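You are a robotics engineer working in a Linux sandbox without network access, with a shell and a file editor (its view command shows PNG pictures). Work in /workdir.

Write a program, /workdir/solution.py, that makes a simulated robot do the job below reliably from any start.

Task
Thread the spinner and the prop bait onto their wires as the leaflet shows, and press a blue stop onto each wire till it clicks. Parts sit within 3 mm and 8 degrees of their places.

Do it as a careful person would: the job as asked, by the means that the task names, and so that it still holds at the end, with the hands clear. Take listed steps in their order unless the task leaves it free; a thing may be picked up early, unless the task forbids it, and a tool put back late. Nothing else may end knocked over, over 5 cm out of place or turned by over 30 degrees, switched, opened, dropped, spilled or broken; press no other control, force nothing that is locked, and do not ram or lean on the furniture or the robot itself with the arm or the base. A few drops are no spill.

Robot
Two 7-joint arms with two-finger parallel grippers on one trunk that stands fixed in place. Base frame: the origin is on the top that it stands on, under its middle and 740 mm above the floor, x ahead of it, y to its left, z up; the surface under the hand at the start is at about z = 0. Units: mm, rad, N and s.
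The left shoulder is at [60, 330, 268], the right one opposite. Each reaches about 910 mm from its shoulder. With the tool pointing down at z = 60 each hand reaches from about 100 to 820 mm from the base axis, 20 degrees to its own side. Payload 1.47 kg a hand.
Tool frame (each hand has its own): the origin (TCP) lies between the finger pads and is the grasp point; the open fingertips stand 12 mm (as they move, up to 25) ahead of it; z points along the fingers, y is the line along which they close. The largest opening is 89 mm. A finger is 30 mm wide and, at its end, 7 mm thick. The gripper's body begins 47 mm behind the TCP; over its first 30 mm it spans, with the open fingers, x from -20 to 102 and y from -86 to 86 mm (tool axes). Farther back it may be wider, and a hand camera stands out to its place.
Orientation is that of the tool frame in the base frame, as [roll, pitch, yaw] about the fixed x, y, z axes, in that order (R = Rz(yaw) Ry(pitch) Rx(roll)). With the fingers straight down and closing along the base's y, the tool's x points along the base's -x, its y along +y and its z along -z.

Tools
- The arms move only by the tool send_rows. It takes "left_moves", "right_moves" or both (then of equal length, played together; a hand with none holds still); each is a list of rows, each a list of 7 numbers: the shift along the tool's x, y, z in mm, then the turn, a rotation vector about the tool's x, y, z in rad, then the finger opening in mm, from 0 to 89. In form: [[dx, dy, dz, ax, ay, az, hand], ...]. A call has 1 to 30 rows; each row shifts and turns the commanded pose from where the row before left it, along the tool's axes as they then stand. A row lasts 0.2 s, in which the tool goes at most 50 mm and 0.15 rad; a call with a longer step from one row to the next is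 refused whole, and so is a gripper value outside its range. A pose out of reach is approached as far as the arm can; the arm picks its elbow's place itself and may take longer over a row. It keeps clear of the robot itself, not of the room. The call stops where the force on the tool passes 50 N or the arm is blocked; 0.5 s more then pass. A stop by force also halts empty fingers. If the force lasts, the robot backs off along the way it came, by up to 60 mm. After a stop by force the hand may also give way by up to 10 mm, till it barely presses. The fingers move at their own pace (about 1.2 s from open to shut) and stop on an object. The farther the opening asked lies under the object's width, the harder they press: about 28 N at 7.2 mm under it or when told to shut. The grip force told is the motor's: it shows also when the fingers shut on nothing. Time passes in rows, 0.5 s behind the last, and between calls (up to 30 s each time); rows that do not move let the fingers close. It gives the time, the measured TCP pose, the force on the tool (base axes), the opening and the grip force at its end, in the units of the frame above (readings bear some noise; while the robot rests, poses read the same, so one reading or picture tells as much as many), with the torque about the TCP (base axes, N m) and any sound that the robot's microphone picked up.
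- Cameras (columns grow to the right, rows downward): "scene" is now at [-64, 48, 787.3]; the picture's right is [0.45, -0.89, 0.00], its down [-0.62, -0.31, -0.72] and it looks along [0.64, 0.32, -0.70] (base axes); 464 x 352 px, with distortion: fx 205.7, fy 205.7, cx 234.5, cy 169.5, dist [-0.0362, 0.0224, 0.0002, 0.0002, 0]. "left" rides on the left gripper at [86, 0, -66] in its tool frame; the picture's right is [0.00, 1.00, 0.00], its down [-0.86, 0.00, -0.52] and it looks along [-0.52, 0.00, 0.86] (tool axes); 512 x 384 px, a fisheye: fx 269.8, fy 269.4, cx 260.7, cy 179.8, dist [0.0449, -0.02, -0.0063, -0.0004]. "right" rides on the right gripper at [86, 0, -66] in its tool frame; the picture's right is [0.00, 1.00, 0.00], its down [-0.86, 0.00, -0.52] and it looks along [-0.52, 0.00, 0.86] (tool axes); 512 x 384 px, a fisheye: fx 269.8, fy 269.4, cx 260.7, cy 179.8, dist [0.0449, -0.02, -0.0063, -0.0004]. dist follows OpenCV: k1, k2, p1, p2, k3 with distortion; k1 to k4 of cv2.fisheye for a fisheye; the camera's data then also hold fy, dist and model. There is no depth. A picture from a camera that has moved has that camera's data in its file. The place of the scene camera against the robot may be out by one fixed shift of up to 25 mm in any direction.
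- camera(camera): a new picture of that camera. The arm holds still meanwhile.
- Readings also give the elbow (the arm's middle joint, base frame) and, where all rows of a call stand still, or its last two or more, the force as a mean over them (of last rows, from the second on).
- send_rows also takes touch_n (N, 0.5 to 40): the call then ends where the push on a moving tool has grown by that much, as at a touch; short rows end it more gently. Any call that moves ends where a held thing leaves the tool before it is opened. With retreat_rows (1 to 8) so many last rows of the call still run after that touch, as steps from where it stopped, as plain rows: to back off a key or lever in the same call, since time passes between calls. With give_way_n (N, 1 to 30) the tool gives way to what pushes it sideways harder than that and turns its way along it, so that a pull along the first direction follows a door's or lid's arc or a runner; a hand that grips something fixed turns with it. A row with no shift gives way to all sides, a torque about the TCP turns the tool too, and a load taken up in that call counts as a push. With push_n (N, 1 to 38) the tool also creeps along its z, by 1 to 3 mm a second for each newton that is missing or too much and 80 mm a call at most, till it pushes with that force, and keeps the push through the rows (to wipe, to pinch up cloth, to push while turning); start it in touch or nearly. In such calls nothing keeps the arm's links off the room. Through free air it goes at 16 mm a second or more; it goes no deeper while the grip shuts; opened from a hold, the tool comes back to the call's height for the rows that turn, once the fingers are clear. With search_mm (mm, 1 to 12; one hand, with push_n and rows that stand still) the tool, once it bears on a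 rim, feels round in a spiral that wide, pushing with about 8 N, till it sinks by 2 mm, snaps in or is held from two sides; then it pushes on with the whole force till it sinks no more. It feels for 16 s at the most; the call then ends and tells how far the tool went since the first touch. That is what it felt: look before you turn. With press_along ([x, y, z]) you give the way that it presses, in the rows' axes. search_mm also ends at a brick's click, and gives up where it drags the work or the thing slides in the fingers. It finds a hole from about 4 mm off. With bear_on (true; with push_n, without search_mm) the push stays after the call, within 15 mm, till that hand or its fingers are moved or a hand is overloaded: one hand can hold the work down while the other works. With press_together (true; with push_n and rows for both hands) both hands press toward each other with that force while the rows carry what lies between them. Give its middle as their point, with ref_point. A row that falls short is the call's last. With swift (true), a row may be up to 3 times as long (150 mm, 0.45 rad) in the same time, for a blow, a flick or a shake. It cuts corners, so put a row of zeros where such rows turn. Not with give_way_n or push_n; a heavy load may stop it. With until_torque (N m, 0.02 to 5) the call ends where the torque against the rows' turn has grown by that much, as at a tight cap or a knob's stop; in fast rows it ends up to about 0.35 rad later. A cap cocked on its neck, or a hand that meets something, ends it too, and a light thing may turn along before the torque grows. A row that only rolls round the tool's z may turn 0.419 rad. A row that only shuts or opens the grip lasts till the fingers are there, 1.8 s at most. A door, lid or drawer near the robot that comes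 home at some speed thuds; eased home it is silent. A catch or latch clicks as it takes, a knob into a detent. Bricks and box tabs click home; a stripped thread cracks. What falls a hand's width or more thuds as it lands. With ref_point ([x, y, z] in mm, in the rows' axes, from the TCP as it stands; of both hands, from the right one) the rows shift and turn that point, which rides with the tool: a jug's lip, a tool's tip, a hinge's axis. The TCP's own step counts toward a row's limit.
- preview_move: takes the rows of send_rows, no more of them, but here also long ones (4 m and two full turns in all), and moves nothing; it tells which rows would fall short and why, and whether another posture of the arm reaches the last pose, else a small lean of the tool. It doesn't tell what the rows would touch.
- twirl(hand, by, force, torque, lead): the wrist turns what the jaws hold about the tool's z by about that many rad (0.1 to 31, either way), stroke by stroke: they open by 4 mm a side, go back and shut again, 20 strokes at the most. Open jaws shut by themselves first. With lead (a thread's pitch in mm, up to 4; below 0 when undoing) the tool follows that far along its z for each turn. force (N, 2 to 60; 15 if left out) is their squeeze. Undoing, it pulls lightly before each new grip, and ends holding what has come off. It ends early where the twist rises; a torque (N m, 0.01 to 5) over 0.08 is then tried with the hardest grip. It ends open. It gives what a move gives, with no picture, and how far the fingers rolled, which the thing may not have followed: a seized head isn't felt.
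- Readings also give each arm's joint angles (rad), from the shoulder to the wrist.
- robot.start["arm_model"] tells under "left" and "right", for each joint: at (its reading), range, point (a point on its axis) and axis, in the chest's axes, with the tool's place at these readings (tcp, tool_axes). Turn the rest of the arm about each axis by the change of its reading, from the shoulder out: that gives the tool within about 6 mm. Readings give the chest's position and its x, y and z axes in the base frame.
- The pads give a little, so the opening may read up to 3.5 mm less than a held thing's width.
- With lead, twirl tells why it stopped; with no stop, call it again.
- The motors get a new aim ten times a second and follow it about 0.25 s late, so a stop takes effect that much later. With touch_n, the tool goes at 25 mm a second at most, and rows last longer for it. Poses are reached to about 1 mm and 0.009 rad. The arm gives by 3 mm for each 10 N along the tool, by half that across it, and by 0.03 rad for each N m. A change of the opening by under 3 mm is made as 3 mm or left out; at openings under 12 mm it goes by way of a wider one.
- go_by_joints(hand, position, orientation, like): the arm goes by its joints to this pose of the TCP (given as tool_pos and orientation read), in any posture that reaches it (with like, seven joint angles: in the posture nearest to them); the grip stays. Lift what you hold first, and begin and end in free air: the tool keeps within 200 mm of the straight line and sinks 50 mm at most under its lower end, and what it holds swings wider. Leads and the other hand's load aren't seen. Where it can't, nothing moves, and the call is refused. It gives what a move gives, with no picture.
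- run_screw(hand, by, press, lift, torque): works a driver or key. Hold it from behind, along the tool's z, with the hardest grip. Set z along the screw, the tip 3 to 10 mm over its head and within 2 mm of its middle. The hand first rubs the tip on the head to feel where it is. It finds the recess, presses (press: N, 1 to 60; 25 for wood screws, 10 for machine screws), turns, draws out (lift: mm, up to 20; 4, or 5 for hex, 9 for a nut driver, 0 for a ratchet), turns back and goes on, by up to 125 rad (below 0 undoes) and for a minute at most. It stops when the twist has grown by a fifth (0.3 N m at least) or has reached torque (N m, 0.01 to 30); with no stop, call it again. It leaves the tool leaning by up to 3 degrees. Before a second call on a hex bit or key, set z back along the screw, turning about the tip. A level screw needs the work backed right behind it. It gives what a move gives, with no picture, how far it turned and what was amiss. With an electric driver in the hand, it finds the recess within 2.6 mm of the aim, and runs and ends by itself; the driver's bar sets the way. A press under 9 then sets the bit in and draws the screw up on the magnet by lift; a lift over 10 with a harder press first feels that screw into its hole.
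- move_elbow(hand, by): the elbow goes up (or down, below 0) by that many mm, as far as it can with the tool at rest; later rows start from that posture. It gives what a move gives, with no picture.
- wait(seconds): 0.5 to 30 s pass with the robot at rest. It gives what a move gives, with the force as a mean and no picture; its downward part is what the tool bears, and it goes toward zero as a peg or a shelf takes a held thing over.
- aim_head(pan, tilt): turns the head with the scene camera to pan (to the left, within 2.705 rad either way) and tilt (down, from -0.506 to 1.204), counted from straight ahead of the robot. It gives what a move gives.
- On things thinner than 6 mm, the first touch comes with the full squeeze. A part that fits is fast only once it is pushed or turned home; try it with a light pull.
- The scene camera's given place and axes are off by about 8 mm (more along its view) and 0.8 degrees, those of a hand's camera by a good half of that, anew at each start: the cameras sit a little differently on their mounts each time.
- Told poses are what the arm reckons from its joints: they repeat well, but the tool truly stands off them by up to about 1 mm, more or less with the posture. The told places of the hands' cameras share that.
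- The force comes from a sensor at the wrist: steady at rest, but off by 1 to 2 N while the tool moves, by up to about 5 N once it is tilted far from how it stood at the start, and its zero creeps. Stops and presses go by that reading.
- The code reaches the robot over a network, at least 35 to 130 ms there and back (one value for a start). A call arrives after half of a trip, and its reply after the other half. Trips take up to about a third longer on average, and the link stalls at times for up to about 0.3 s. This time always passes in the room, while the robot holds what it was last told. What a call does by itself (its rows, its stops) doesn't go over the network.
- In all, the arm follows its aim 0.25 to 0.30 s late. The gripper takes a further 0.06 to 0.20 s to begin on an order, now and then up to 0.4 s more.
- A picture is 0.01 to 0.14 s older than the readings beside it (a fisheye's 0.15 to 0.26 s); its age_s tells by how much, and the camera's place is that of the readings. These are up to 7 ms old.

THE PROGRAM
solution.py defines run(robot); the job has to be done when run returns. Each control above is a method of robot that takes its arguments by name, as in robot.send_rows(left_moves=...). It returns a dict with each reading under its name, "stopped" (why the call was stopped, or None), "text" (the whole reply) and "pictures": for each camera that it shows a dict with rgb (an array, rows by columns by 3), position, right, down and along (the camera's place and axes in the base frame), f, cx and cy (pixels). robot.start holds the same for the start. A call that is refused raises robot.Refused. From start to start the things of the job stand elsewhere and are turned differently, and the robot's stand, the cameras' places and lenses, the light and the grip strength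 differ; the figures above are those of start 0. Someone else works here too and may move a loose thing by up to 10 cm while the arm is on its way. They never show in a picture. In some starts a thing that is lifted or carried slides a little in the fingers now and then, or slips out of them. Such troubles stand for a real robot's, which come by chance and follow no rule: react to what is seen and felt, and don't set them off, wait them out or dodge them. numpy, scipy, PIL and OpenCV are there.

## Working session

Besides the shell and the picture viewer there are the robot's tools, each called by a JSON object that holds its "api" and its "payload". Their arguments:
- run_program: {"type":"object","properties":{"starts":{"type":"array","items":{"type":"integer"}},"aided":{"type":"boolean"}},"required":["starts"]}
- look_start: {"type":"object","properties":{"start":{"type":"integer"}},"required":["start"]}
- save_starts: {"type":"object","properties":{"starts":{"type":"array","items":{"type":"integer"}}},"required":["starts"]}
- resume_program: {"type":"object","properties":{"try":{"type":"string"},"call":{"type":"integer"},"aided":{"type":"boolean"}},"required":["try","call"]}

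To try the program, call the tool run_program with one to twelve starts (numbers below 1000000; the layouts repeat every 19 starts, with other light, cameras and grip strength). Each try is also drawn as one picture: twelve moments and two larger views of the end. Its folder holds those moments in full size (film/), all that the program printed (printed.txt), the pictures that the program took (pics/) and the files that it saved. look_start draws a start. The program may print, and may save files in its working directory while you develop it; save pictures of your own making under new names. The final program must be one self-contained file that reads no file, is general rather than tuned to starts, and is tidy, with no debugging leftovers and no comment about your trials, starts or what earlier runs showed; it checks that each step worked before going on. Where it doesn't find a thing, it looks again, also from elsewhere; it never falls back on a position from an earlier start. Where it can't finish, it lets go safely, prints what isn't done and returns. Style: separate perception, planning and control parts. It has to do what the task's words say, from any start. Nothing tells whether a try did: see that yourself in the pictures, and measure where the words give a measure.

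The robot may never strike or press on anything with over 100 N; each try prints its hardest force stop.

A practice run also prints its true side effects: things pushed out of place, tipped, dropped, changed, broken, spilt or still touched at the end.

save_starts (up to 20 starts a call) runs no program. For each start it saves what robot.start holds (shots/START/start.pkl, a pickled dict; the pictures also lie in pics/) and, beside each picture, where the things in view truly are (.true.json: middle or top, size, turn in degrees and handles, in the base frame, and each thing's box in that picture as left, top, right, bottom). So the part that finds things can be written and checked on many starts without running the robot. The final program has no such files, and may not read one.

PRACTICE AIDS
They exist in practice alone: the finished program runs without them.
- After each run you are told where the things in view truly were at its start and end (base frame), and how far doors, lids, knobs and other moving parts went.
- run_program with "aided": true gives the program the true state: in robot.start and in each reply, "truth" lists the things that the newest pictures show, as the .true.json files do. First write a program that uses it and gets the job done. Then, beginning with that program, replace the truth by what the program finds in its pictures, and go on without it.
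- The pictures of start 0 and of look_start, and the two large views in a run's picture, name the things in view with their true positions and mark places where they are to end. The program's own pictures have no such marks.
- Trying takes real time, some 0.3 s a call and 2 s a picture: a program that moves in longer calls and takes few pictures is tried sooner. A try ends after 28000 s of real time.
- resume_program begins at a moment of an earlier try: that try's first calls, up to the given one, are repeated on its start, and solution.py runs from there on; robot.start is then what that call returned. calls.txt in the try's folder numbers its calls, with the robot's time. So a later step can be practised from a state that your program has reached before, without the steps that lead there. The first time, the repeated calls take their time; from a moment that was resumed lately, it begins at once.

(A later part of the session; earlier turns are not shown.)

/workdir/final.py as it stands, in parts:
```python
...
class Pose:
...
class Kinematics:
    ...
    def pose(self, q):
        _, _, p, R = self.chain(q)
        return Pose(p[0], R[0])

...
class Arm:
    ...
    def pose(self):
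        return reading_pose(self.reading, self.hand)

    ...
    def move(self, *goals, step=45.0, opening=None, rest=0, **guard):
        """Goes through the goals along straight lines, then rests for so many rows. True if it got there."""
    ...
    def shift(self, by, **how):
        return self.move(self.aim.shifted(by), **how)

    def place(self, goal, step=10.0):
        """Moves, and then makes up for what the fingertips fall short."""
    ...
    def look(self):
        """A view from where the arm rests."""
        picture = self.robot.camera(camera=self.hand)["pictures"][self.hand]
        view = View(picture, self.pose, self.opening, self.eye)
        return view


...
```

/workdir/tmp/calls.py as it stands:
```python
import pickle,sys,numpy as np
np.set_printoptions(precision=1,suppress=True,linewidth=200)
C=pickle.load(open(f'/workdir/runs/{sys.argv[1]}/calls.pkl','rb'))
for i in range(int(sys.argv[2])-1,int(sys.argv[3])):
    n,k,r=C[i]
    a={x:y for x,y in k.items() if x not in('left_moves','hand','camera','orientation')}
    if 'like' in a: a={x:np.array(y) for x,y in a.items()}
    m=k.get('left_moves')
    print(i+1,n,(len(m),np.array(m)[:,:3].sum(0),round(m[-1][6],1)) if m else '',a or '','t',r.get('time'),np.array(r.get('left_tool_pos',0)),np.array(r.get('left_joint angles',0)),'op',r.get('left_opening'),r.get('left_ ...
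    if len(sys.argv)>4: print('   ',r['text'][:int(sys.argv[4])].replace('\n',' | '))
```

```bash
cd /workdir; python tmp/calls.py 055_start207 598 602 | cut -c1-170; cat > tmp/PRESS <<'EOF'
def ts(arm,tag):
    arm.move(rest=1); arm.look(); print(tag,'clicked',arm.clicked,[(t['centre'],t['tilt']) for t in STATE['truth'] if t['name']=='wire stop' and t['centre'][2]>100])
def press(arm,top,gain,steps=12,after=None):
    R=arm.aim.R; arm.place(Pose(top+9*UP,R)); free=arm.force
    arm.shift(-14*UP,step=1.0,touch_n=5); log=[]
    for _ in range(steps):
        push=arm.force-free
        if arm.clicked or push[2]>33: break
        arm.shift(push*[gain,gain,0]-1.5*UP,rest=2); log.append(np.r_[arm.pose.p-top,arm.force-free])
    print(np.array(log).T)
    if after and not arm.clicked: after(arm,top,free)
    arm.move(Pose(top+20*UP,R),step=6)
def begin(robot):
    arm=Arm(robot,'left'); arm.asked_opening=0.0; return arm,arm.pose.p-9*UP
EOF
cat tmp/PRESS > tmp/EXP; cat >> tmp/EXP <<'EOF'
def _main(robot):
    arm,top=begin(robot); press(arm,top,0.3); ts(arm,'gain .3')
EOF
```

```text
598 camera   t None 0 0 op None None  
599 send_rows (3, array([-23.9, -53.6,   0. ]), 0.0)  t 935.5 [576.  322.6 222.3] [-0.   0.2  0.   1.9 -0.   1.1 -0. ] op 0.0 21.8  
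600 send_rows (4, array([ 0.,  0., 20.]), 0.0)  t 936.9 [575.5 322.2 202.1] [-0.   0.2  0.   1.9 -0.   1.1  0. ] op 0.0 21.9  
601 send_rows (14, array([ 0.,  0., 14.]), 0.0) {'touch_n': 5} t 940.0 [575.4 322.2 194.3] [-0.   0.2  0.   1.9 -0.   1.   0. ] op 0.0 21.9 stopped in row 12 (left hand):
602 send_rows (3, array([0. , 0. , 1.5]), 0.0)  t 941.2 [575.5 322.2 194.2] [-0.   0.2  0.   1.9 -0.   1.   0. ] op 0.0 21.5  
```

{"api": "resume_program", "payload": {"try": "055_start207", "call": 600, "aided": true}}

```text
start 207: the program ran to its end; ended at 952 s after 12 calls; force stops 0; side effects: none; picture: runs/056_start207/film.png
truly, at the start (base frame, mm): wire holder middle [612.0, 357.0, 88.0], turned 44.0 degrees; lure skirt middle [819.0, 549.0, 21.0], turned 35.0 degrees; bullet weight middle [633.0, 562.0, 26.0], turned 174.0 degrees; red bead middle [431.0, 362.0, 7.0], turned 87.0 degrees; spinner blade middle [552.0, 475.0, 6.0], turned 101.0 degrees; white bead middle [500.0, 514.0, 7.0], turned -180.0 degrees; lure propeller middle [414.0, 235.0, 26.0], turned -141.0 degrees; white bead middle [638.0, 239.0, 7.0], turned 83.0 degrees; striped lure body middle [378.0, 386.0, 24.0], turned 94.0 degrees; red bead middle [736.0, 346.0, 7.0], turned 36.0 degrees; lure head middle [470.0, 462.0, 13.0], turned -38.0 degrees; lure propeller middle [454.0, 186.0, 26.0], turned -141.0 degrees; wire stop middle [493.0, 46.0, 7.0], turned -75.0 degrees; blue t-shirt middle [241.0, 24.0, 30.0], its own corners (two of the hem, then the upper outer ends) [[345.0, 79.0, 3.0], [204.0, 67.0, 2.0], [205.0, 47.0, 14.0], [321.0, -2.0, 1.0]], the middle of its top edge [176.0, -1.0, 5.0], 19% lying open; lure parts board middle [435.0, 209.0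, 14.0], turned -141.0 degrees
truly, at the end (base frame, mm): wire holder middle [612.0, 357.0, 88.0], turned 44.0 degrees; lure skirt middle [575.0, 322.0, 61.0], turned 47.0 degrees; bullet weight middle [576.0, 323.0, 95.0], turned 157.0 degrees; red bead middle [648.0, 391.0, 121.0], turned 99.0 degrees; spinner blade middle [585.0, 331.0, 120.0], turned 44.0 degrees; white bead middle [576.0, 322.0, 144.0], turned 178.0 degrees; lure propeller middle [648.0, 391.0, 159.0], turned -136.0 degrees; white bead middle [648.0, 391.0, 59.0], turned 83.0 degrees; striped lure body middle [648.0, 391.0, 90.0], turned 92.0 degrees; red bead middle [576.0, 322.0, 116.0], turned 28.0 degrees; lure head middle [648.0, 391.0, 140.0], turned -135.0 degrees; lure propeller middle [648.0, 391.0, 46.0], turned -139.0 degrees; wire stop middle [576.0, 322.0, 162.0], turned -173.0 degrees; wire stop middle [493.0, 46.0, 7.0], turned -75.0 degrees; leaflet middle [764.0, 172.0, 133.0], turned -135.0 degrees; lure parts board middle [435.0, 209.0, 14.0], turned -141.0 degrees
[[ 0.2  0.3  0.   0.1  0.   0.1 -0.4]
 [ 0.2  0.2  0.2  0.3  0.2  0.1  0.4]
 [ 1.   0.9  0.9  0.8  0.8  0.6 -0.4]
 [-1.4 -2.3 -0.6 -1.8 -1.4 -2.7 -2.1]
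 [ 0.  -0.1 -0.2 -0.1  0.7  0.7 -0.1]
 [ 3.8  5.5  5.7  8.6  9.8 12.5 12.6]]
gain .3 clicked True [([576.0, 322.0, 162.0], 0)]
```

```bash
cd /workdir; ls; ls src; cat tmp/EXP; cat tmp/PRESS; wc -l src/*.py
```

```text
__pycache__
build.py
datalib.py
dev.py
dset.py
explib.py
final.py
hooks.py
mont.py
mont2.py
pics
rl.py
runs
shots
solution.py
src
start0
tmp
tools_truth.py
view.py
a_geometry.py
b_camera.py
c_hand.py
d_things.py
d_zfixtures.py
e_view.py
f_fit.py
g_plan.py
h_find.py
k_kinematics.py
l_space.py
m_planner.py
p_arm.py
q_job.py
def ts(arm,tag):
    arm.move(rest=1); arm.look(); print(tag,'clicked',arm.clicked,[(t['centre'],t['tilt']) for t in STATE['truth'] if t['name']=='wire stop' and t['centre'][2]>100])
def press(arm,top,gain,steps=12,after=None):
    R=arm.aim.R; arm.place(Pose(top+9*UP,R)); free=arm.force
    arm.shift(-14*UP,step=1.0,touch_n=5); log=[]
    for _ in range(steps):
        push=arm.force-free
        if arm.clicked or push[2]>33: break
        arm.shift(push*[gain,gain,0]-1.5*UP,rest=2); log.append(np.r_[arm.pose.p-top,arm.force-free])
    print(np.array(log).T)
    if after and not arm.clicked: after(arm,top,free)
    arm.move(Pose(top+20*UP,R),step=6)
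def begin(robot):
    arm=Arm(robot,'left'); arm.asked_opening=0.0; return arm,arm.pose.p-9*UP
def _main(robot):
    arm,top=begin(robot); press(arm,top,0.3); ts(arm,'gain .3')
def ts(arm,tag):
    arm.move(rest=1); arm.look(); print(tag,'clicked',arm.clicked,[(t['centre'],t['tilt']) for t in STATE['truth'] if t['name']=='wire stop' and t['centre'][2]>100])
def press(arm,top,gain,steps=12,after=None):
    R=arm.aim.R; arm.place(Pose(top+9*UP,R)); free=arm.force
    arm.shift(-14*UP,step=1.0,touch_n=5); log=[]
    for _ in range(steps):
        push=arm.force-free
        if arm.clicked or push[2]>33: break
        arm.shift(push*[gain,gain,0]-1.5*UP,rest=2); log.append(np.r_[arm.pose.p-top,arm.force-free])
    print(np.array(log).T)
    if after and not arm.clicked: after(arm,top,free)
    arm.move(Pose(top+20*UP,R),step=6)
def begin(robot):
    arm=Arm(robot,'left'); arm.asked_opening=0.0; return arm,arm.pose.p-9*UP
   124 src/a_geometry.py
    26 src/b_camera.py
    58 src/c_hand.py
   150 src/d_things.py
   204 src/d_zfixtures.py
   186 src/e_view.py
   255 src/f_fit.py
    59 src/g_plan.py
   503 src/h_find.py
    94 src/k_kinematics.py
    67 src/l_space.py
   597 src/m_planner.py
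   124 src/p_arm.py
   665 src/q_job.py
  3112 total
```

```bash
cd /workdir; cat src/q_job.py
```

```text
# Camera places for the survey, as distance and bearing from the left shoulder, with the hand's azimuth and lean.
SURVEY = ((470, 27, 27, 0), (560, 22, 20, 31), (715, 22, 25, 31), (785, 11, 15, 31), (660, 3, 5, 31), (530, 0, 0, 31),
          (540, -18, -15, 31), (450, -22, -25, 5), (440, 3, 0, 0))
SURVEY_HEIGHT = 340.0
SURVEY_SWAYS = (0.0, 0.2, -0.15)
# Where to feel for the wire, ahead and to the left of where it is seen; the camera looks again before each group.
THREADING_OFFSETS = (((0, 0),), ((0, 0), (2.5, 0), (-2.5, 0)), ((0, 2.5), (0, -2.5), (5, 0), (-5, 0)),
                     ((3, 3), (-3, 3), (-3, -3), (3, -3)))
YAW_TOLERANCES = np.radians((3.0, 3.5, 4.0, 4.5, 5.0, 5.5, 6.0))
GREATEST_YAW = math.radians(8.0)
HEAVIEST_PART = 2.5         # in N, with the force reading's error
CARRYING_STRIDE = 70.0      # short hops keep the hand slow, so that a part that slips is not flung


class Job:
    def __init__(self, robot):
        self.robot = robot
        self.arm = Arm(robot, "left")
        self.scene = None
        self.first_seen = []
        self.steps_left = list(STEPS)
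        self.survey_posture = None
        self.setbacks = Setbacks()
        self.carried = None
        self.part_fell = False

    def planner(self, but=None):
        return Planner(self.arm.kinematics, self.scene, self.arm.joints, self.setbacks, but)

    # ---- getting about ----

    def park_other_arm(self):
        other = Arm(self.robot, "right")
        x, y, _ = other.kinematics.shoulder + [270, 130, 0]
        high = raised(other.pose, 350.0)
        other.move(high, Pose(np.array([x, y, high.p[2]]), high.R))

    def back_out(self):
        """Takes the hand up out of a corner of the arm's range, if it is in one."""
        for _ in range(3 if self.scene else 0):
            way = self.planner().way_out(self.arm.opening, self.carried)
            DBG('way out', way and [pose.p for pose in way], self.arm.joints)
            if not way or self.arm.move(*way, step=20):
                break

    def rise(self):
        if self.arm.aim.p[2] < TRAVEL_HEIGHT - 2 and not self.arm.move(raised(self.arm.aim), step=30):
            self.back_out()

    def travel(self, pose, posture):
        """Goes up, and over to travelling height above the pose. True if it got there."""
        arm, goal = self.arm, raised(pose)
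        self.rise()
        if np.abs(posture - arm.joints).max() < 0.15 and arm.move(goal, step=20):
            return True
        for _ in range(3):
            route = self.planner().route(posture, CARRYING_STRIDE if self.carried else math.inf)
            if route is None:
                DBG('no route', posture, arm.joints)
                break
            refused = next((q for q in route[:-1] if not arm.swing(arm.kinematics.pose(q), q)), None)
            if refused is None:
                if arm.swing(goal, posture):
                    return True
                break
            self.setbacks.postures.append(refused)
        self.setbacks.postures.append(posture)
        self.back_out()
        return False

    def view_from(self, *way):
        self.arm.move(*way, step=30, rest=2)
        return self.arm.look()

    def views_of(self, place, directions, distance):
        """Views of a place along each of the (azimuth from the arm's, slant) directions that the arm can manage."""
        views = []
        self.arm.move(raised(self.arm.aim), opening=0)
        for azimuth, slant in directions:
            planner = self.planner()
            stroke = planner.viewing(place, planner.radial(place) + azimuth, slant, distance)
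            if stroke and self.travel(stroke.poses[0], stroke.posture):
                views.append(self.view_from(stroke.poses[0]))
        return views

    def wide_views_of(self, place):
        return self.views_of(place * [1, 1, 0], [(1.0, 0.25), (-1.0, 0.25), (0.0, 0.35)], SURVEY_HEIGHT + 20)

    def study(self, part):
        """Close views of a part from above and from all round."""
        directions = [(0.0, 0.2)] + [(azimuth, 0.85) for azimuth in (1.5, 0.5, -0.5, -1.5, math.pi)]
        return self.views_of(part.middle, directions, 190.0)

    # ---- looking round ----

    def survey_views(self, sway=0.0):
        """Views straight down over all of the bench that the arm reaches; a sway moves them all."""
        arm, poses = self.arm, []
        for distance, bearing, azimuth, lean in SURVEY:
            R = tool_axes(math.radians(azimuth) + 2 * sway, math.radians(lean))
            camera = arm.kinematics.shoulder * [1, 1, 0] + distance * heading(math.radians(bearing) + 0.4 * sway)
            poses.append(Pose(camera + SURVEY_HEIGHT * UP - R @ CAMERA_MOUNT.p, R))
        self.rise()
        if self.scene:
            self.travel(arm.kinematics.pose(self.survey_posture), self.survey_posture)
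            planner = self.planner()
            poses = [pose if planner.space.hand_room(pose, 0) > 15 else raised(pose, 320.0) for pose in poses]
        arm.move(raised(poses[0]), opening=0)
        self.survey_posture = arm.joints
        return [self.view_from(pose) for pose in poses]

    def first_survey(self):
        """Finds out how the camera sits, and what is where."""
        arm, views, finger_views = self.arm, [], []
        for sway in SURVEY_SWAYS:
            views += self.survey_views(sway)
            if not finger_views:
                arm.eye.balance(views)
                finger_views = self.finger_views(views)
                seat_camera(arm.eye, finger_views)
                views = [view.afresh() for view in views]
            self.scene = find_scene(views, finger_views)
            if self.scene:
                self.scene.loose = find_parts([kind for kind, _ in self.steps_left], views, self.scene)
                self.first_seen = list(self.scene.loose)
                self.scene.mark_out()
                DBG_SCENE(self)
                return
        raise Unfinished("the wire holder was not found")

    def finger_views(self, survey):
        """Views of the fingers at three openings, from where the survey showed them against the lightest ground."""
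        def lightness(view):
            return np.percentile(view.grey[190:300, 130:390][view.clear[190:300, 130:390] > 0], 15)

        self.arm.move(max(survey, key=lightness).tool)
        views = []
        for opening in (25, 55, 89):
            self.arm.grip(opening)
            self.arm.move(rest=1)
            views.append(self.arm.look())
        return views

    def missing(self, kind):
        """How many more loose parts of a kind the job needs than are known."""
        return sum(other is kind for other, _ in self.steps_left) - sum(part.kind is kind for part in self.scene.loose)

    def look_for(self, kind, views):
        """Adds the missing parts of this kind to the scene, as far as the views show them. True if they show any."""
        found = find_parts([kind] * self.missing(kind), views, self.scene, self.scene.loose) if views else []
        self.scene.loose += found
        DBG('look for', kind.name, [(part.middle, part.axis) for part in found])
        return bool(found)

    def search(self, kind, near=None):
        """Looks for a missing part round where it was, all over the bench, and then at what is faintly like it."""
        scene, views = self.scene, [] if near is None else self.wide_views_of(near)
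        if self.look_for(kind, views):
            return True
        missing = self.missing(kind)
        for sway in SURVEY_SWAYS:
            survey = self.survey_views(sway)
            self.follow_holder(survey)
            scene.loose = find_parts([other for other, _ in self.steps_left], survey, scene)
            DBG_SCENE(self)
            if self.missing(kind) < missing:
                return True
            views += survey
        for suspect in find_parts([kind] * 4, views, scene, scene.loose, FAINT_BELIEF):
            DBG('suspect', suspect.middle, suspect.match)
            part = find_again(suspect, self.study(suspect), scene)
            if part:
                scene.loose.append(part)
                return True
            scene.decoys.append(suspect)
        return False

    def follow_holder(self, views):
        """Brings the holder's place up to date. True if the views show it."""
        holder = find_holder_again(self.scene, views)
        DBG('holder', holder and (holder.pose.p - self.scene.holder.pose.p).round(1), holder and round(math.degrees(wrap(holder.yaw - self.scene.holder.yaw)), 1))
        if holder:
            self.scene.holder = holder
        return holder is not None

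    def holder_stayed(self, views):
        """Finds the holder again, from elsewhere if these views fail. True if they show it about where it was."""
        before = self.scene.holder
        if self.follow_holder(views):
            distance, angle = before.pose.gap(self.scene.holder.pose)
            return distance < 5 and angle < 0.06
        if not self.follow_holder(self.wide_views_of(before.pose.p)) and not self.follow_holder(self.survey_views()):
            raise Unfinished("the wire holder was not found again")
        return False

    def approach_holder(self, stroke, opening=None):
        """Goes by the stroke's lookouts. Gives the holder's small shift since it was planned, or None to plan anew."""
        arm, first, before = self.arm, stroke.lookouts[0], self.scene.holder
        low = self.carried and self.planner().low_approach(self.carried, stroke)
        distance, angle = arm.aim.gap(first)
        close = (distance < 160 and angle < 0.1 and arm.aim.p[2] > first.p[2] - 5
                 and self.planner().can_go(stroke.lookouts + stroke.poses))
        DBG('low way', low and [pose.p for pose in low]) if self.carried else 0
        if low:
            views = [self.view_from(*low[:2]), self.view_from(low[2])]
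        elif close or self.travel(first, stroke.posture):
            if opening is not None:
                arm.grip(opening)
            views = [self.view_from(pose) for pose in stroke.lookouts]
        else:
            return None
        if self.carried:
            self.check_grip(views)
        if not self.holder_stayed(views):
            return None
        if low and not (self.planner().can_go(low[3:] + stroke.poses) and arm.move(low[3], step=30)):
            DBG('cannot go on', arm.joints)
            self.rise()
            return None
        return self.scene.holder.pose @ before.pose.inverse()

    # ---- picking ----

    def choose(self, kind):
        """The loose part of a kind that is easiest to take; but first a stray one that the lures would hide."""
        def effort(part):
            distance = norm((part.middle - self.arm.kinematics.shoulder)[:2])
            stray = 0 if self.undisturbed(part) else -400 if self.scene.holder.covers(part.middle, 30) else 300
            return abs(distance - 560) + stray + 150 * self.setbacks.near(part)

        return min((part for part in self.scene.loose if part.kind is kind), key=effort, default=None)

    def undisturbed(self, part):
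        """Whether the part stands where it stood at first. Any other is studied from all sides before it is taken."""
        return part.upright and part.match > 0.75 * part.kind.usual_match and not self.setbacks.near(part) and any(
            other.kind is part.kind and norm(other.middle - part.middle) < 8 for other in self.first_seen)

    def renew(self, part, views):
        """Puts what the views show of a part in its place in the scene. If it has gone, looks for it and gives None."""
        seen = find_again(part, views, self.scene)
        self.scene.loose = [other for other in self.scene.loose if other is not part] + ([seen] if seen else [])
        if seen is None:
            self.scene.decoys.append(part)
            self.first_seen = [other for other in self.first_seen if norm(other.middle - part.middle) > 8]
            if not self.look_for(part.kind, views[-2:]):
                self.search(part.kind, part.middle)
        return seen

    def pass_over(self, part):
        """What the hand finds no way to take may be no part at all, so the search goes on for a while."""
        self.scene.loose.remove(part)
        self.scene.decoys.append(part)
        self.setbacks.dead_ends += 1
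        if self.setbacks.dead_ends > 3:
            raise Unfinished("the hand finds no way to take the part")

    def reach_for(self, part, wire):
        """Brings the hand over the part. Gives the part as last seen and its grasp, or None to begin afresh."""
        arm, views, studied = self.arm, [], False
        for _ in range(6):
            planner, grasp = self.planner(part), None
            if studied or self.undisturbed(part):
                grasp = planner.grasp(part, wire) or (planner.shifting(part) if studied else None)
            if grasp and views and planner.hovers_over(grasp):
                if planner.can_go_on(grasp):
                    return part, grasp
                DBG('cannot go on to grasp', arm.joints)
                self.setbacks.grasps.append(grasp.tool)
                continue
            DBG_GRASP(self, part, grasp)
            if grasp and self.travel(grasp.aside, grasp.posture):
                arm.grip(grasp.opening)
                views += [self.view_from(grasp.aside), self.view_from(grasp.hover)]
                DBG('posture drift', (arm.joints - planner.kinematics.solve(grasp.hover.p, grasp.hover.R, grasp.posture)[0][0]).round(2).tolist(), planner.space.arm_room(arm.joints[None]))
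                if arm.pose.gap(grasp.hover)[0] > 4:
                    self.setbacks.grasps.append(grasp.tool)
            elif grasp:
                continue
            elif not studied:
                views, studied = views + self.study(part), True
            else:
                return self.pass_over(part)
            part = self.renew(part, views) if views else part
            if part is None:
                break
        return None

    def lift(self, hover, unloaded):
        """Lifts what the hand holds. If that is too heavy for a part, as when its board comes along, puts it back."""
        arm, start = self.arm, self.arm.aim
        for pose in (start.toward(hover, 6 / start.gap(hover)[0]), hover):
            arm.move(pose, step=8, rest=2)
            DBG('load', (arm.force - unloaded).round(1))
            if unloaded[2] - arm.force[2] > HEAVIEST_PART:
                arm.move(start, step=4)
                return False
        return True

    def take(self, part, grasp):
        """Closes on the part and lifts it. True if the hand has got it."""
        arm, near = self.arm, grasp.hover.toward(grasp.tool, 0.3)
        arm.move(grasp.hover, step=10, opening=grasp.opening)
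        placed, unloaded = arm.place(near), arm.force
        if placed and not arm.shift(grasp.tool.p - near.p, step=4.0, touch_n=4):
            DBG('touched', arm.pose.p - grasp.tool.p, arm.force)
            arm.shift(1.5 * UP)
        try:
< truncated lines 310-354 >
... DBG('set down', part.middle, part.axis)
        self.let_go()
        arm.move(stroke.poses[0].shifted(20 * UP), step=10)
        self.scene.loose.append(part)
        return True

    # ---- threading ----

    def line_up(self, wire):
        """Brings the carried part near its wire, and sees just where both are. Gives the plan, or None."""
        for _ in range(4):
            plan = self.carried.threads and self.planner().threading(self.carried, wire)[0]
            if not plan:
                break
            DBG('thread plan', round(math.degrees(azimuth_of(facing(plan.stroke.lookouts[0])))), round(math.degrees(wrap(plan.yaw - self.scene.holder.yaw))), plan.lowest, plan.stroke.posture.round(1))
            shift = self.approach_holder(plan.stroke)
            if shift and self.carried.threads:
                return replace(plan, yaw=plan.yaw + azimuth_of(shift.R[:, 0]))
        return None

    @property
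    def foot_height(self):
        return (self.arm.pose @ self.carried.held).p[2]

    def lower(self, to, step):
        """Lets the part's foot down to a height, giving way sideways. True if it got there."""
        for _ in range(4):
            before = self.foot_height
            if self.arm.shift((to - before) * UP, step=step, touch_n=6, give_way_n=1) or self.foot_height < to + 2.5:
                return True
            DBG('  stopped at', round(self.foot_height, 1), self.arm.force)
            if before - self.foot_height < 0.8:
                break
            step = 1.0
        return False

    def wriggle(self):
        """Small circles while bearing down lightly, to get past the step at the bottom of the bore's mouth."""
        start = self.arm.aim
        circles = [start.shifted(1.5 * heading(i * math.pi / 3) - 0.2 * i * UP) for i in range(13)]
        self.arm.move(*circles, start.shifted(-2.6 * UP), touch_n=7)
        DBG('  wriggled to', round(self.foot_height, 1), self.arm.force)

    def feels_wire(self):
        """Whether a small step along the jaws' line meets the wire, as it does only within the bore."""
        arm = self.arm
        arm.move(rest=2)
        start, along = arm.aim, arm.aim.R[:, 1]
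        for side in (1, -1):
            before = arm.force
            arm.move(start.shifted(2.4 * side * along), step=1.2, rest=2)
            push = (before - arm.force) @ along * side
            arm.move(start, rest=2)
            DBG('  feel', round(push, 1))
            if push > 1.3:
                return True
        return False

    def enter(self, plan, wire, offset):
        """One try at getting the wire into the bore. Leaves the part on the wire (True) or over it."""
        arm, grasp, holder = self.arm, self.carried, self.scene.holder
        over = self.planner().over_wires(grasp, wire, plan.yaw).shifted(offset)
        arm.move(over, step=20)
        if arm.place(holding(grasp.held, holder.on_wire(wire, wire.tip + 9), plan.yaw).shifted(offset)):
            depth = wire.tip - STOP_DEPTH - 1 if grasp.kind is STOP else max(plan.lowest + 1, wire.tip - 14)
            passed = self.lower(depth, 1.0)
            if not passed and self.foot_height < wire.tip - 1.2:
                self.wriggle()
                passed = self.lower(depth, 1.0)
            DBG('enter', passed, ((arm.pose @ grasp.held).p - holder.on_wire(wire, wire.tip)).round(1), arm.force)
            inside = passed or self.foot_height < wire.tip - 4.5
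            if inside and (grasp.kind is STOP or not passed):
                arm.shift(1.5 * UP)
            if inside and self.feels_wire():
                return True
        arm.shift((over.p[2] - arm.aim.p[2]) * UP, step=8)
        return False

    def thread(self, wire):
        """Threads the carried part and lets go of it. Gives the plan that it went by, or None if it still holds it."""
        arm, kind = self.arm, self.carried.kind
        arm.clicked = False
        for offsets in THREADING_OFFSETS:
            plan = self.line_up(wire)
            if plan is None:
                return None
            ahead = facing(arm.aim)
            tries = (x * ahead + y * np.cross(UP, ahead) for x, y in offsets)
            entry = next((offset for offset in tries if self.enter(plan, wire, offset)), None)
            if entry is not None:
                break
        else:
            return None
        seat = self.scene.seat(kind, wire)
        pushed = norm(((arm.pose @ self.carried.held).p - entry - self.scene.holder.on_wire(wire, 0))[:2])
        DBG('pushed', round(pushed, 1))
        if kind.swivels and pushed > 2.0:
            self.part_fell = True       # let go here, it rights itself and runs down the wire
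        elif kind is not STOP and self.lower(plan.lowest + 3, 4.0) and plan.lowest < seat + 1:
            arm.shift((seat - 3 - self.foot_height) * UP, step=1.0, touch_n=3, give_way_n=1)
        DBG('seated', round(self.foot_height - seat, 1), arm.force)
        clear = plan.stroke.poses[0].p[2] - arm.aim.p[2]
        self.let_go()
        arm.shift(clear * UP, step=15)
        return plan

    # ---- on the wire ----

    def views_of_stack(self, wire, height):
        return self.views_of(self.scene.holder.on_wire(wire, height), [(1.0, 0.55), (-1.0, 0.55)], 200.0)

    def sits(self, kind, wire, lookouts):
        """Whether the part is seen on its seat, from these poses or from elsewhere. If so, it joins the stack."""
        views = [self.view_from(pose) for pose in lookouts]
        for _ in range(2):
            views = views or self.views_of_stack(wire, self.scene.seat(kind, wire))
            self.follow_holder(views)
            part = find_on_wire(kind, wire, self.scene, views)
            if part:
                self.scene.stack(wire, part)
                if kind is HEAD:
                    self.measure_turn(wire, -1)
                return True
            views = []
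        return False

    def slid_home(self, part, wire):
        """Whether a part that hung on its wire and could not be taken off sits now. A blocked wire ends the job."""
        others = [other for other in self.scene.loose if not self.scene.caught_on(other)]
        if self.sits(part.kind, wire, ()):
            self.scene.loose = others
            return True
        if self.missing(part.kind) or self.setbacks.near(part) > 2:
            raise Unfinished("the part is jammed on its wire")
        return False

    def views_of_eye(self, head):
        toward_eye = wrap(head.yaw + math.pi / 2 - self.planner().radial(head.middle), math.pi)
        return (self.views_of(head.middle, [(toward_eye, 1.0)], 175.0)
                or self.views_of(head.middle, [(toward_eye + math.pi, 1.0)], 175.0))

    def measure_turn(self, wire, level, lookouts=()):
        """Notes how a threaded part is turned: wings show best from above, the head from in front of an eye."""
        def note(views):
            scene.set_yaw(wire, level, find_yaw(scene.threaded([wire])[level], views))
            DBG_YAW(self, wire, level)

        scene = self.scene
        part, views = scene.threaded([wire])[level], [self.view_from(pose) for pose in lookouts]
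        if part.kind.winged and not views:
            views = self.views_of_stack(wire, part.middle[2])
        self.follow_holder(views)
        note(views)
        if part.kind is HEAD:
            note(self.views_of_eye(scene.threaded([wire])[level]))

    def twist(self, opening, over, *arc):
        """Comes down at a threaded part, takes it along the arc as far as it follows freely, and goes back."""
        arm, above = self.arm, arc[0].shifted(min(16.0, over.p[2] - arc[0].p[2]) * UP)
        DBG('turning', round(math.degrees(azimuth_of(facing(over)))), round(math.degrees(azimuth_of(facing(arc[-1])))), round(math.degrees(lean_of(over))))
        if (arm.place(over, step=20) and arm.shift(above.p - over.p, step=5.0, touch_n=4)
                and arm.place(above) and arm.shift(arc[0].p - above.p, step=3.0, touch_n=3)):
            arm.grip(0)
            DBG('  holds', arm.opening, arm.force)
            bias = arm.aim.p - arc[0].p
            arm.move(*[pose.shifted(bias + 0.8 * UP) for pose in arc], step=2.0, touch_n=4)
            DBG('  turned', arm.pose.gap(arc[-1]), arm.force)
            arm.grip(opening)
        arm.move(raised(arm.aim, over.p[2]), step=12)
        reached = min(range(len(arc)), key=lambda i: arm.aim.gap(arc[i])[1])
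        arm.move(*[raised(pose, over.p[2]) for pose in arc[reached::-1]])

    def turn_part(self, wire, level, by):
        """Turns a threaded part by about that much, and looks at it again."""
        stack, part = self.scene.stacks[wire], self.scene.threaded([wire])[level]
        planner = self.planner(stack[level])
        opening, stroke = 0.0, planner.nudging(part, by)
        if not stroke:
            opening, stroke = part.kind.grip_width + TURNING_SLACK, planner.turning(part, by)
        DBG('nudge' if opening == 0 else 'twist', bool(stroke), round(math.degrees(by)))
        shift = stroke and self.approach_holder(stroke, opening)
        if shift:
            self.twist(opening, *[shift @ pose for pose in stroke.poses])
            self.measure_turn(wire, level, stroke.lookouts if stack[level] is stack[-1] else ())

    def straighten(self, wire, level):
        """Turns a threaded part until it points as the leaflet shows. What a push falls short is added to the next."""
        shortfall, sense = {-1: 0.0, 0: 0.0, 1: 0.0}, 0
        for tolerance in YAW_TOLERANCES:
            needed = -self.scene.askew(wire, level)
            DBG('askew', round(math.degrees(-needed), 1))
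            if abs(needed) < tolerance:
                return
            if abs(needed) < 0.25:
                shortfall[sense] = float(np.clip(shortfall[sense] + 0.8 * sense * needed, -0.15, 0.2))
            sense = 1 if needed > 0 else -1
            self.turn_part(wire, level, sense * max(0.03, abs(needed) + shortfall[sense]))

    def straighten_all(self):
        """Checks the turn of all that is threaded; from the bottom up, as a part takes along those that rest on it."""
        for wire in WIRES:
            for level in [level for level, part in enumerate(self.scene.stacks[wire]) if part.kind.yaw_period]:
                DBG('recheck', wire.name, level)
                self.measure_turn(wire, level)
                if abs(self.scene.askew(wire, level)) > YAW_TOLERANCES[-3]:
                    self.straighten(wire, level)

    def press_stop(self, wire):
        """Presses the stop with the shut fingertips, harder step by step. True if it clicks."""
        arm, stroke = self.arm, self.planner().pressing(wire)
        shift = stroke and self.approach_holder(stroke, 0)
        if not shift:
            return False
        over = shift @ stroke.poses[0]
        top = self.scene.holder.on_wire(wire, wire.tip - STOP_DEPTH + STOP.height + tip_reach(0))
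        arm.move(over, step=20)
        arm.place(Pose(top + 9 * UP, over.R))
        arm.clicked, free = False, arm.force[2]
        arm.shift(-14 * UP, step=1.0, touch_n=5)
        DBG('press touch', arm.pose.p - top, arm.force)
        for _ in range(12):
            if arm.clicked or arm.force[2] - free > 33 or arm.pose.p[2] < top[2] - 4:
                break
            arm.shift(-1.5 * UP, rest=2)
            DBG('press', arm.pose.p - top, arm.force)
        arm.move(over, step=6)
        return arm.clicked

    # ---- the steps ----

    def bring(self, kind, wire):
        """One try at getting a part of this kind onto the wire. True if it sits there."""
        part = self.choose(kind)
        if part is None:
            if not self.search(kind):
                raise Unfinished("the part was not found")
            return False
        reached = self.reach_for(part, wire)
        if not reached or not self.take(*reached):
            return self.scene.caught_on(part) is wire and self.slid_home(part, wire)
        try:
            plan = self.thread(wire)
            if not plan:
                self.setbacks.grasps.append(self.carried.tool)
                if not self.set_down():
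                    raise Unfinished("the part could neither be threaded nor set down")
                return False
        except Slipped:
            print(f"The {kind.name} slipped out of the fingers as it was carried.")
            place, self.part_fell = self.arm.pose.p, True
            self.let_go()
            self.rise()
            if norm((place - self.scene.holder.on_wire(wire, 0))[:2]) < 35 and self.sits(kind, wire, ()):
                return True
            self.search(kind, place)
            return False
        if not self.sits(kind, wire, plan.stroke.lookouts):
            print(f"The {kind.name} was let go, but is not seen on its seat.")
            self.part_fell = True
            if self.search(kind, self.scene.holder.on_wire(wire, 0)):
                return False
            # The wire was felt in its bore, and it lies nowhere else.
            self.scene.stack(wire, self.scene.seated(kind, wire, plan.yaw))
        return True

    def do_step(self, kind, wire):
        self.setbacks.postures.clear()
        self.part_fell = False
        if not any(self.bring(kind, wire) for _ in range(12)):
            raise Unfinished("the part could not be brought onto its wire")
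        if kind.yaw_period:
            self.straighten(wire, -1)
        if kind is STOP and not (self.arm.clicked or any(self.press_stop(wire) for _ in range(4))):
            raise Unfinished("the stop did not click")
        if self.part_fell:
            self.straighten_all()

    def wind_up(self):
        """Leaves the hand empty and clear of everything."""
        try:
            if self.carried and not self.set_down():
                self.let_go()
        except Slipped:
            self.let_go()
        self.rise()

    def report(self):
        """Prints what is not done, if anything."""
        undone = [f"the {kind.name} on the {wire.name}" for kind, wire in self.steps_left]
        for wire in WIRES if self.scene else ():
            undone += [f"straightening the {part.kind.name} on the {wire.name}"
                       for level, part in enumerate(self.scene.stacks[wire])
                       if part.kind.yaw_period and abs(self.scene.askew(wire, level)) > GREATEST_YAW]
        print("Not done: " + ", ".join(undone) + "." if undone else "Both lures are threaded, and both stops clicked.")

    def run(self):
        try:
            self.park_other_arm()
            self.first_survey()
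            while self.steps_left:
                DBG('=====', self.steps_left[0][0].name, self.steps_left[0][1].name, self.arm.reading["time"])
                self.do_step(*self.steps_left[0])
                self.steps_left.pop(0)
        except (Unfinished, Slipped, self.robot.Refused) as reason:
            print(f"Stopped because {reason}.")
        finally:
            self.wind_up()
            self.report()


def run(robot):
    Job(robot).run()
```

```bash
cd /workdir; sed -n 305,360p src/q_job.py; cat src/p_arm.py; cat tmp/ed.py
```

```text
        placed, unloaded = arm.place(near), arm.force
        if placed and not arm.shift(grasp.tool.p - near.p, step=4.0, touch_n=4):
            DBG('touched', arm.pose.p - grasp.tool.p, arm.force)
            arm.shift(1.5 * UP)
        try:
            held = arm.pose.p[2] < grasp.tool.p[2] + 3.5 and arm.hold(*grasp.likely_openings)
            DBG('closed', arm.opening, arm.pose.p - grasp.tool.p)
            miss = (arm.pose.local(grasp.tool.apply(grasp.pad)) - grasp.pad) * [1, 0, 1]
            if held and self.lift(grasp.hover, unloaded):
                self.scene.loose.remove(part)
                self.carried = grasp.slid(miss)
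                self.check_grip([arm.look()])
                return True
            DBG('MISSED', arm.opening)
            if held:
                arm.grip(arm.opening + 4)       # a part that springs free is still caged by the fingers
            self.setbacks.grasps.append(grasp.tool)
        except Slipped:
            print(f"The {part.kind.name} slipped out of the fingers as it was lifted.")
        arm.grip(grasp.opening)
        arm.move(grasp.hover, step=10)
        return False

    def check_grip(self, views):
        """Updates the carried part's place in the fingers, and checks the way round of a stop that was taken lying."""
        grasp = self.carried
        self.carried = grasp = grasp.slid(find_slide(grasp.kind, grasp.held, grasp.pad, views))
        if grasp.kind is STOP and grasp.threads and not Part(STOP, grasp.tool @ grasp.held).upright:
            evidence = np.mean([bore_evidence(Part(STOP, view.tool @ grasp.held), [view]) for view in views])
            DBG('bore in hand', round(evidence, 2))
            if evidence < -0.28:
                self.carried = replace(grasp, held=Part(STOP, grasp.held).flipped, threads=False)

    def let_go(self):
        self.arm.grip(self.carried.opening)
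        self.carried = None

    def set_down(self):
        """Sets the carried part down in the open and adds it to the scene. False if the arm finds no way to."""
        arm, grasp = self.arm, self.carried
        planner = self.planner()
        stroke = planner.setting_down(grasp)
        low = stroke and planner.low_way(grasp, stroke.poses[:1], stroke.poses[1:])
        DBG('low way down', low and [pose.p for pose in low])
        if not (low and arm.move(*low[:2], step=30) or stroke and self.travel(stroke.poses[0], stroke.posture)):
            return False
        arm.move(stroke.poses[0], step=25)
        arm.move(stroke.poses[1].shifted(-2 * UP), step=2.0, touch_n=3)
        part = Part(grasp.kind, arm.pose @ grasp.held)
        DBG('set down', part.middle, part.axis)
        self.let_go()
        arm.move(stroke.poses[0].shifted(20 * UP), step=10)
        self.scene.loose.append(part)
        return True

    # ---- threading ----


# ======================================================================================
# Control
# ======================================================================================

class Slipped(Exception):
    """The part has left the fingers."""


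class Unfinished(Exception):
    """A step that cannot be done."""


def reading_pose(reading, hand):
    return Pose(np.array(reading[hand + "_tool_pos"], float),
                Rotation.from_euler("xyz", reading[hand + "_orientation"]).as_matrix())


class Arm:
    """One arm with its gripper and camera. It keeps track of the commanded pose, on which all rows build."""

    def __init__(self, robot, hand):
        self.robot, self.hand, self.reading = robot, hand, robot.start
        chest = Pose(np.array(self.reading["chest position"]), np.array(self.reading["chest axes"]).T)
        self.kinematics = Kinematics(self.reading["arm_model"][hand], chest)
        self.eye = Eye()
        self.aim = self.pose
        self.asked_opening = min(89.0, self.opening)
        self.held_width = None
        self.clicked = False

    @property
    def pose(self):
        return reading_pose(self.reading, self.hand)

    @property
    def joints(self):
        return np.array(self.reading[self.hand + "_joint angles"])

    @property
    def force(self):
        return np.array(self.reading[self.hand + "_force"])

    @property
    def opening(self):
        return float(self.reading[self.hand + "_opening"])

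    def _note(self, reading):
        self.reading = reading
        self.clicked |= any(word in str(reading.get("heard")) for word in ("click", "snap"))
        DBG('heard', reading["heard"]) if reading.get("heard") else 0
        if self.held_width and (self.opening < min(self.held_width - 4.5, 7.0)
                                or "left the tool" in str(reading["stopped"])):
            DBG('SLIPPED', self.opening, self.pose.p, reading["stopped"])
            self.held_width, self.aim = None, self.pose
            raise Slipped("the part slipped out of the fingers")

    def move(self, *goals, step=45.0, opening=None, rest=0, **guard):
        """Goes through the goals along straight lines, then rests for so many rows. True if it got there."""
        if opening is not None:
            self.asked_opening = float(np.clip(opening, 0, 89))
        rows, last = [], self.aim
        for pose in in_steps((self.aim, *goals), step, 0.13):
            change, last = last.inverse() @ pose, pose
            rows.append([float(x) for x in (*change.p, *rotvec_of(change.R), self.asked_opening)])
        rows += [[0.0] * 6 + [self.asked_opening]] * rest
        for first in range(0, len(rows), 30):
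            self._note(self.robot.send_rows(**{self.hand + "_moves": rows[first:first + 30]}, **guard))
            if self.reading["stopped"] or "out of reach" in self.reading["text"]:
                DBG('STOPPED', self.reading["stopped"]) if not guard else 0
                self.aim = self.pose
                return False
        distance, angle = self.pose.gap(last)
        gave_way = "give_way_n" in guard or (distance > 6 and norm(self.force) < 3)
        self.aim = Pose(self.pose.p, last.R) if gave_way else last
        DBG('short', round(distance, 1), round(angle, 2)) if (distance > 3 or angle > 0.04) else 0
        return distance < (7 if "give_way_n" in guard else 5) and angle < 0.04

    def shift(self, by, **how):
        return self.move(self.aim.shifted(by), **how)

    def place(self, goal, step=10.0):
        """Moves, and then makes up for what the fingertips fall short."""
        self.move(goal, step=step, rest=2)
        for _ in range(2):
            pose = self.pose
            miss = goal.apply(PAD_POINT) - pose.apply(PAD_POINT)
            if (norm(miss) < 0.55 and goal.gap(pose)[1] < 0.012) or norm(miss) > 6:
                break
            self.move(goal @ pose.inverse() @ self.aim, rest=2)
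        return self.pose.gap(goal)[0] < 2

    def grip(self, opening):
        self.held_width = None
        self.move(self.aim, opening=opening)

    def hold(self, least, most):
        """Shuts the fingers. True if they stop on something of such a width; from then on its loss is noticed."""
        self.grip(0)
        if least < self.opening < most:
            self.held_width = self.opening
        return self.held_width is not None

    def swing(self, goal, posture):
        """Goes by the joints. True if it got there."""
        try:
            self._note(self.robot.go_by_joints(
                hand=self.hand, position=[float(x) for x in goal.p], like=[float(x) for x in posture],
                orientation=roll_pitch_yaw(goal.R)))
        except self.robot.Refused:
            DBG('refused', goal.p, posture, self.joints)
            return False
        distance, angle = self.pose.gap(goal)
        self.aim = self.pose if self.reading["stopped"] else goal
        DBG('swing off', distance, angle, posture, self.joints) if distance > 4 or np.abs(posture - self.joints).max() > 0.4 else 0
        return distance < 8 and angle < 0.06

    def look(self):
        """A view from where the arm rests."""
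        picture = self.robot.camera(camera=self.hand)["pictures"][self.hand]
        view = View(picture, self.pose, self.opening, self.eye)
        DBG_VIEW(view)
        return view
class Ed:
    def __init__(s,p): s.p='/workdir/src/'+p if '/' not in p else p; s.s=open(s.p).read()
    def rep(s,a,b):
        assert s.s.count(a)==1,(a,s.s.count(a)); s.s=s.s.replace(a,b); return s
    def between(s,a,b,new):
        assert s.s.count(a)==1,(a,s.s.count(a)); i=s.s.index(a); j=s.s.index(b,i); s.s=s.s[:i]+new+s.s[j:]; return s
    def __enter__(s): return s
    def __exit__(s,t,*a):
        if t is None: open(s.p,'w').write(s.s)
```

```bash
cd /workdir; cp tmp/PRESS tmp/EXP; cat >> tmp/EXP <<'EOF'
def circles(arm,top,free):
    pass
def _main(robot):
    arm,top=begin(robot); press(arm,top,0.0); ts(arm,'gain 0')
    for k in range(2):
        if arm.clicked: break
        press(arm,top,0.3); ts(arm,'gain .3 after')
    for d in ([3,0,0],[-3,0,0],[0,3,0],[0,-3,0]):
        if arm.clicked: break
        press(arm,top+np.array(d),0.3); ts(arm,'offset %s'%d)
EOF
```

```text
(no output)
```

{"api": "resume_program", "payload": {"try": "055_start207", "call": 600, "aided": true}}

```text
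start 207: the program ran to its end; ended at 951 s after 11 calls; force stops 0; side effects: none; picture: runs/057_start207/film.png
truly, at the start (base frame, mm): wire holder middle [612.0, 357.0, 88.0], turned 44.0 degrees; lure skirt middle [819.0, 549.0, 21.0], turned 35.0 degrees; bullet weight middle [633.0, 562.0, 26.0], turned 174.0 degrees; red bead middle [431.0, 362.0, 7.0], turned 87.0 degrees; spinner blade middle [552.0, 475.0, 6.0], turned 101.0 degrees; white bead middle [500.0, 514.0, 7.0], turned -180.0 degrees; lure propeller middle [414.0, 235.0, 26.0], turned -141.0 degrees; white bead middle [638.0, 239.0, 7.0], turned 83.0 degrees; striped lure body middle [378.0, 386.0, 24.0], turned 94.0 degrees; red bead middle [736.0, 346.0, 7.0], turned 36.0 degrees; lure head middle [470.0, 462.0, 13.0], turned -38.0 degrees; lure propeller middle [454.0, 186.0, 26.0], turned -141.0 degrees; wire stop middle [493.0, 46.0, 7.0], turned -75.0 degrees; blue t-shirt middle [241.0, 24.0, 30.0], its own corners (two of the hem, then the upper outer ends) [[345.0, 79.0, 3.0], [204.0, 67.0, 2.0], [205.0, 47.0, 14.0], [321.0, -2.0, 1.0]], the middle of its top edge [176.0, -1.0, 5.0], 19% lying open; lure parts board middle [435.0, 209.0, 14.0], turned -141.0 degrees
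truly, at the end (base frame, mm): wire holder middle [612.0, 357.0, 88.0], turned 44.0 degrees; lure skirt middle [575.0, 322.0, 61.0], turned 47.0 degrees; bullet weight middle [576.0, 323.0, 95.0], turned 157.0 degrees; red bead middle [648.0, 391.0, 121.0], turned 99.0 degrees; spinner blade middle [585.0, 331.0, 120.0], turned 44.0 degrees; white bead middle [576.0, 322.0, 144.0], turned 178.0 degrees; lure propeller middle [648.0, 391.0, 159.0], turned -136.0 degrees; white bead middle [648.0, 391.0, 59.0], turned 83.0 degrees; striped lure body middle [648.0, 391.0, 90.0], turned 92.0 degrees; red bead middle [576.0, 322.0, 116.0], turned 28.0 degrees; lure head middle [648.0, 391.0, 140.0], turned -135.0 degrees; lure propeller middle [648.0, 391.0, 46.0], turned -139.0 degrees; wire stop middle [576.0, 322.0, 162.0], turned -173.0 degrees; wire stop middle [493.0, 46.0, 7.0], turned -75.0 degrees; leaflet middle [764.0, 172.0, 133.0], turned -135.0 degrees; lure parts board middle [435.0, 209.0, 14.0], turned -141.0 degrees
[[ 0.2  0.3  0.3  0.5  0.8  1.2]
 [ 0.2  0.2  0.2  0.3  0.2  0.1]
 [ 1.   0.9  0.9  0.8  0.7 -0.4]
 [-1.4 -2.3 -3.4 -4.7 -5.5 -4.9]
 [-0.1 -0.2 -0.1  0.  -0.1  0.4]
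 [ 3.7  5.4  7.1 10.2 11.9 12.9]]
gain 0 clicked True [([576.0, 322.0, 162.0], 0)]
```

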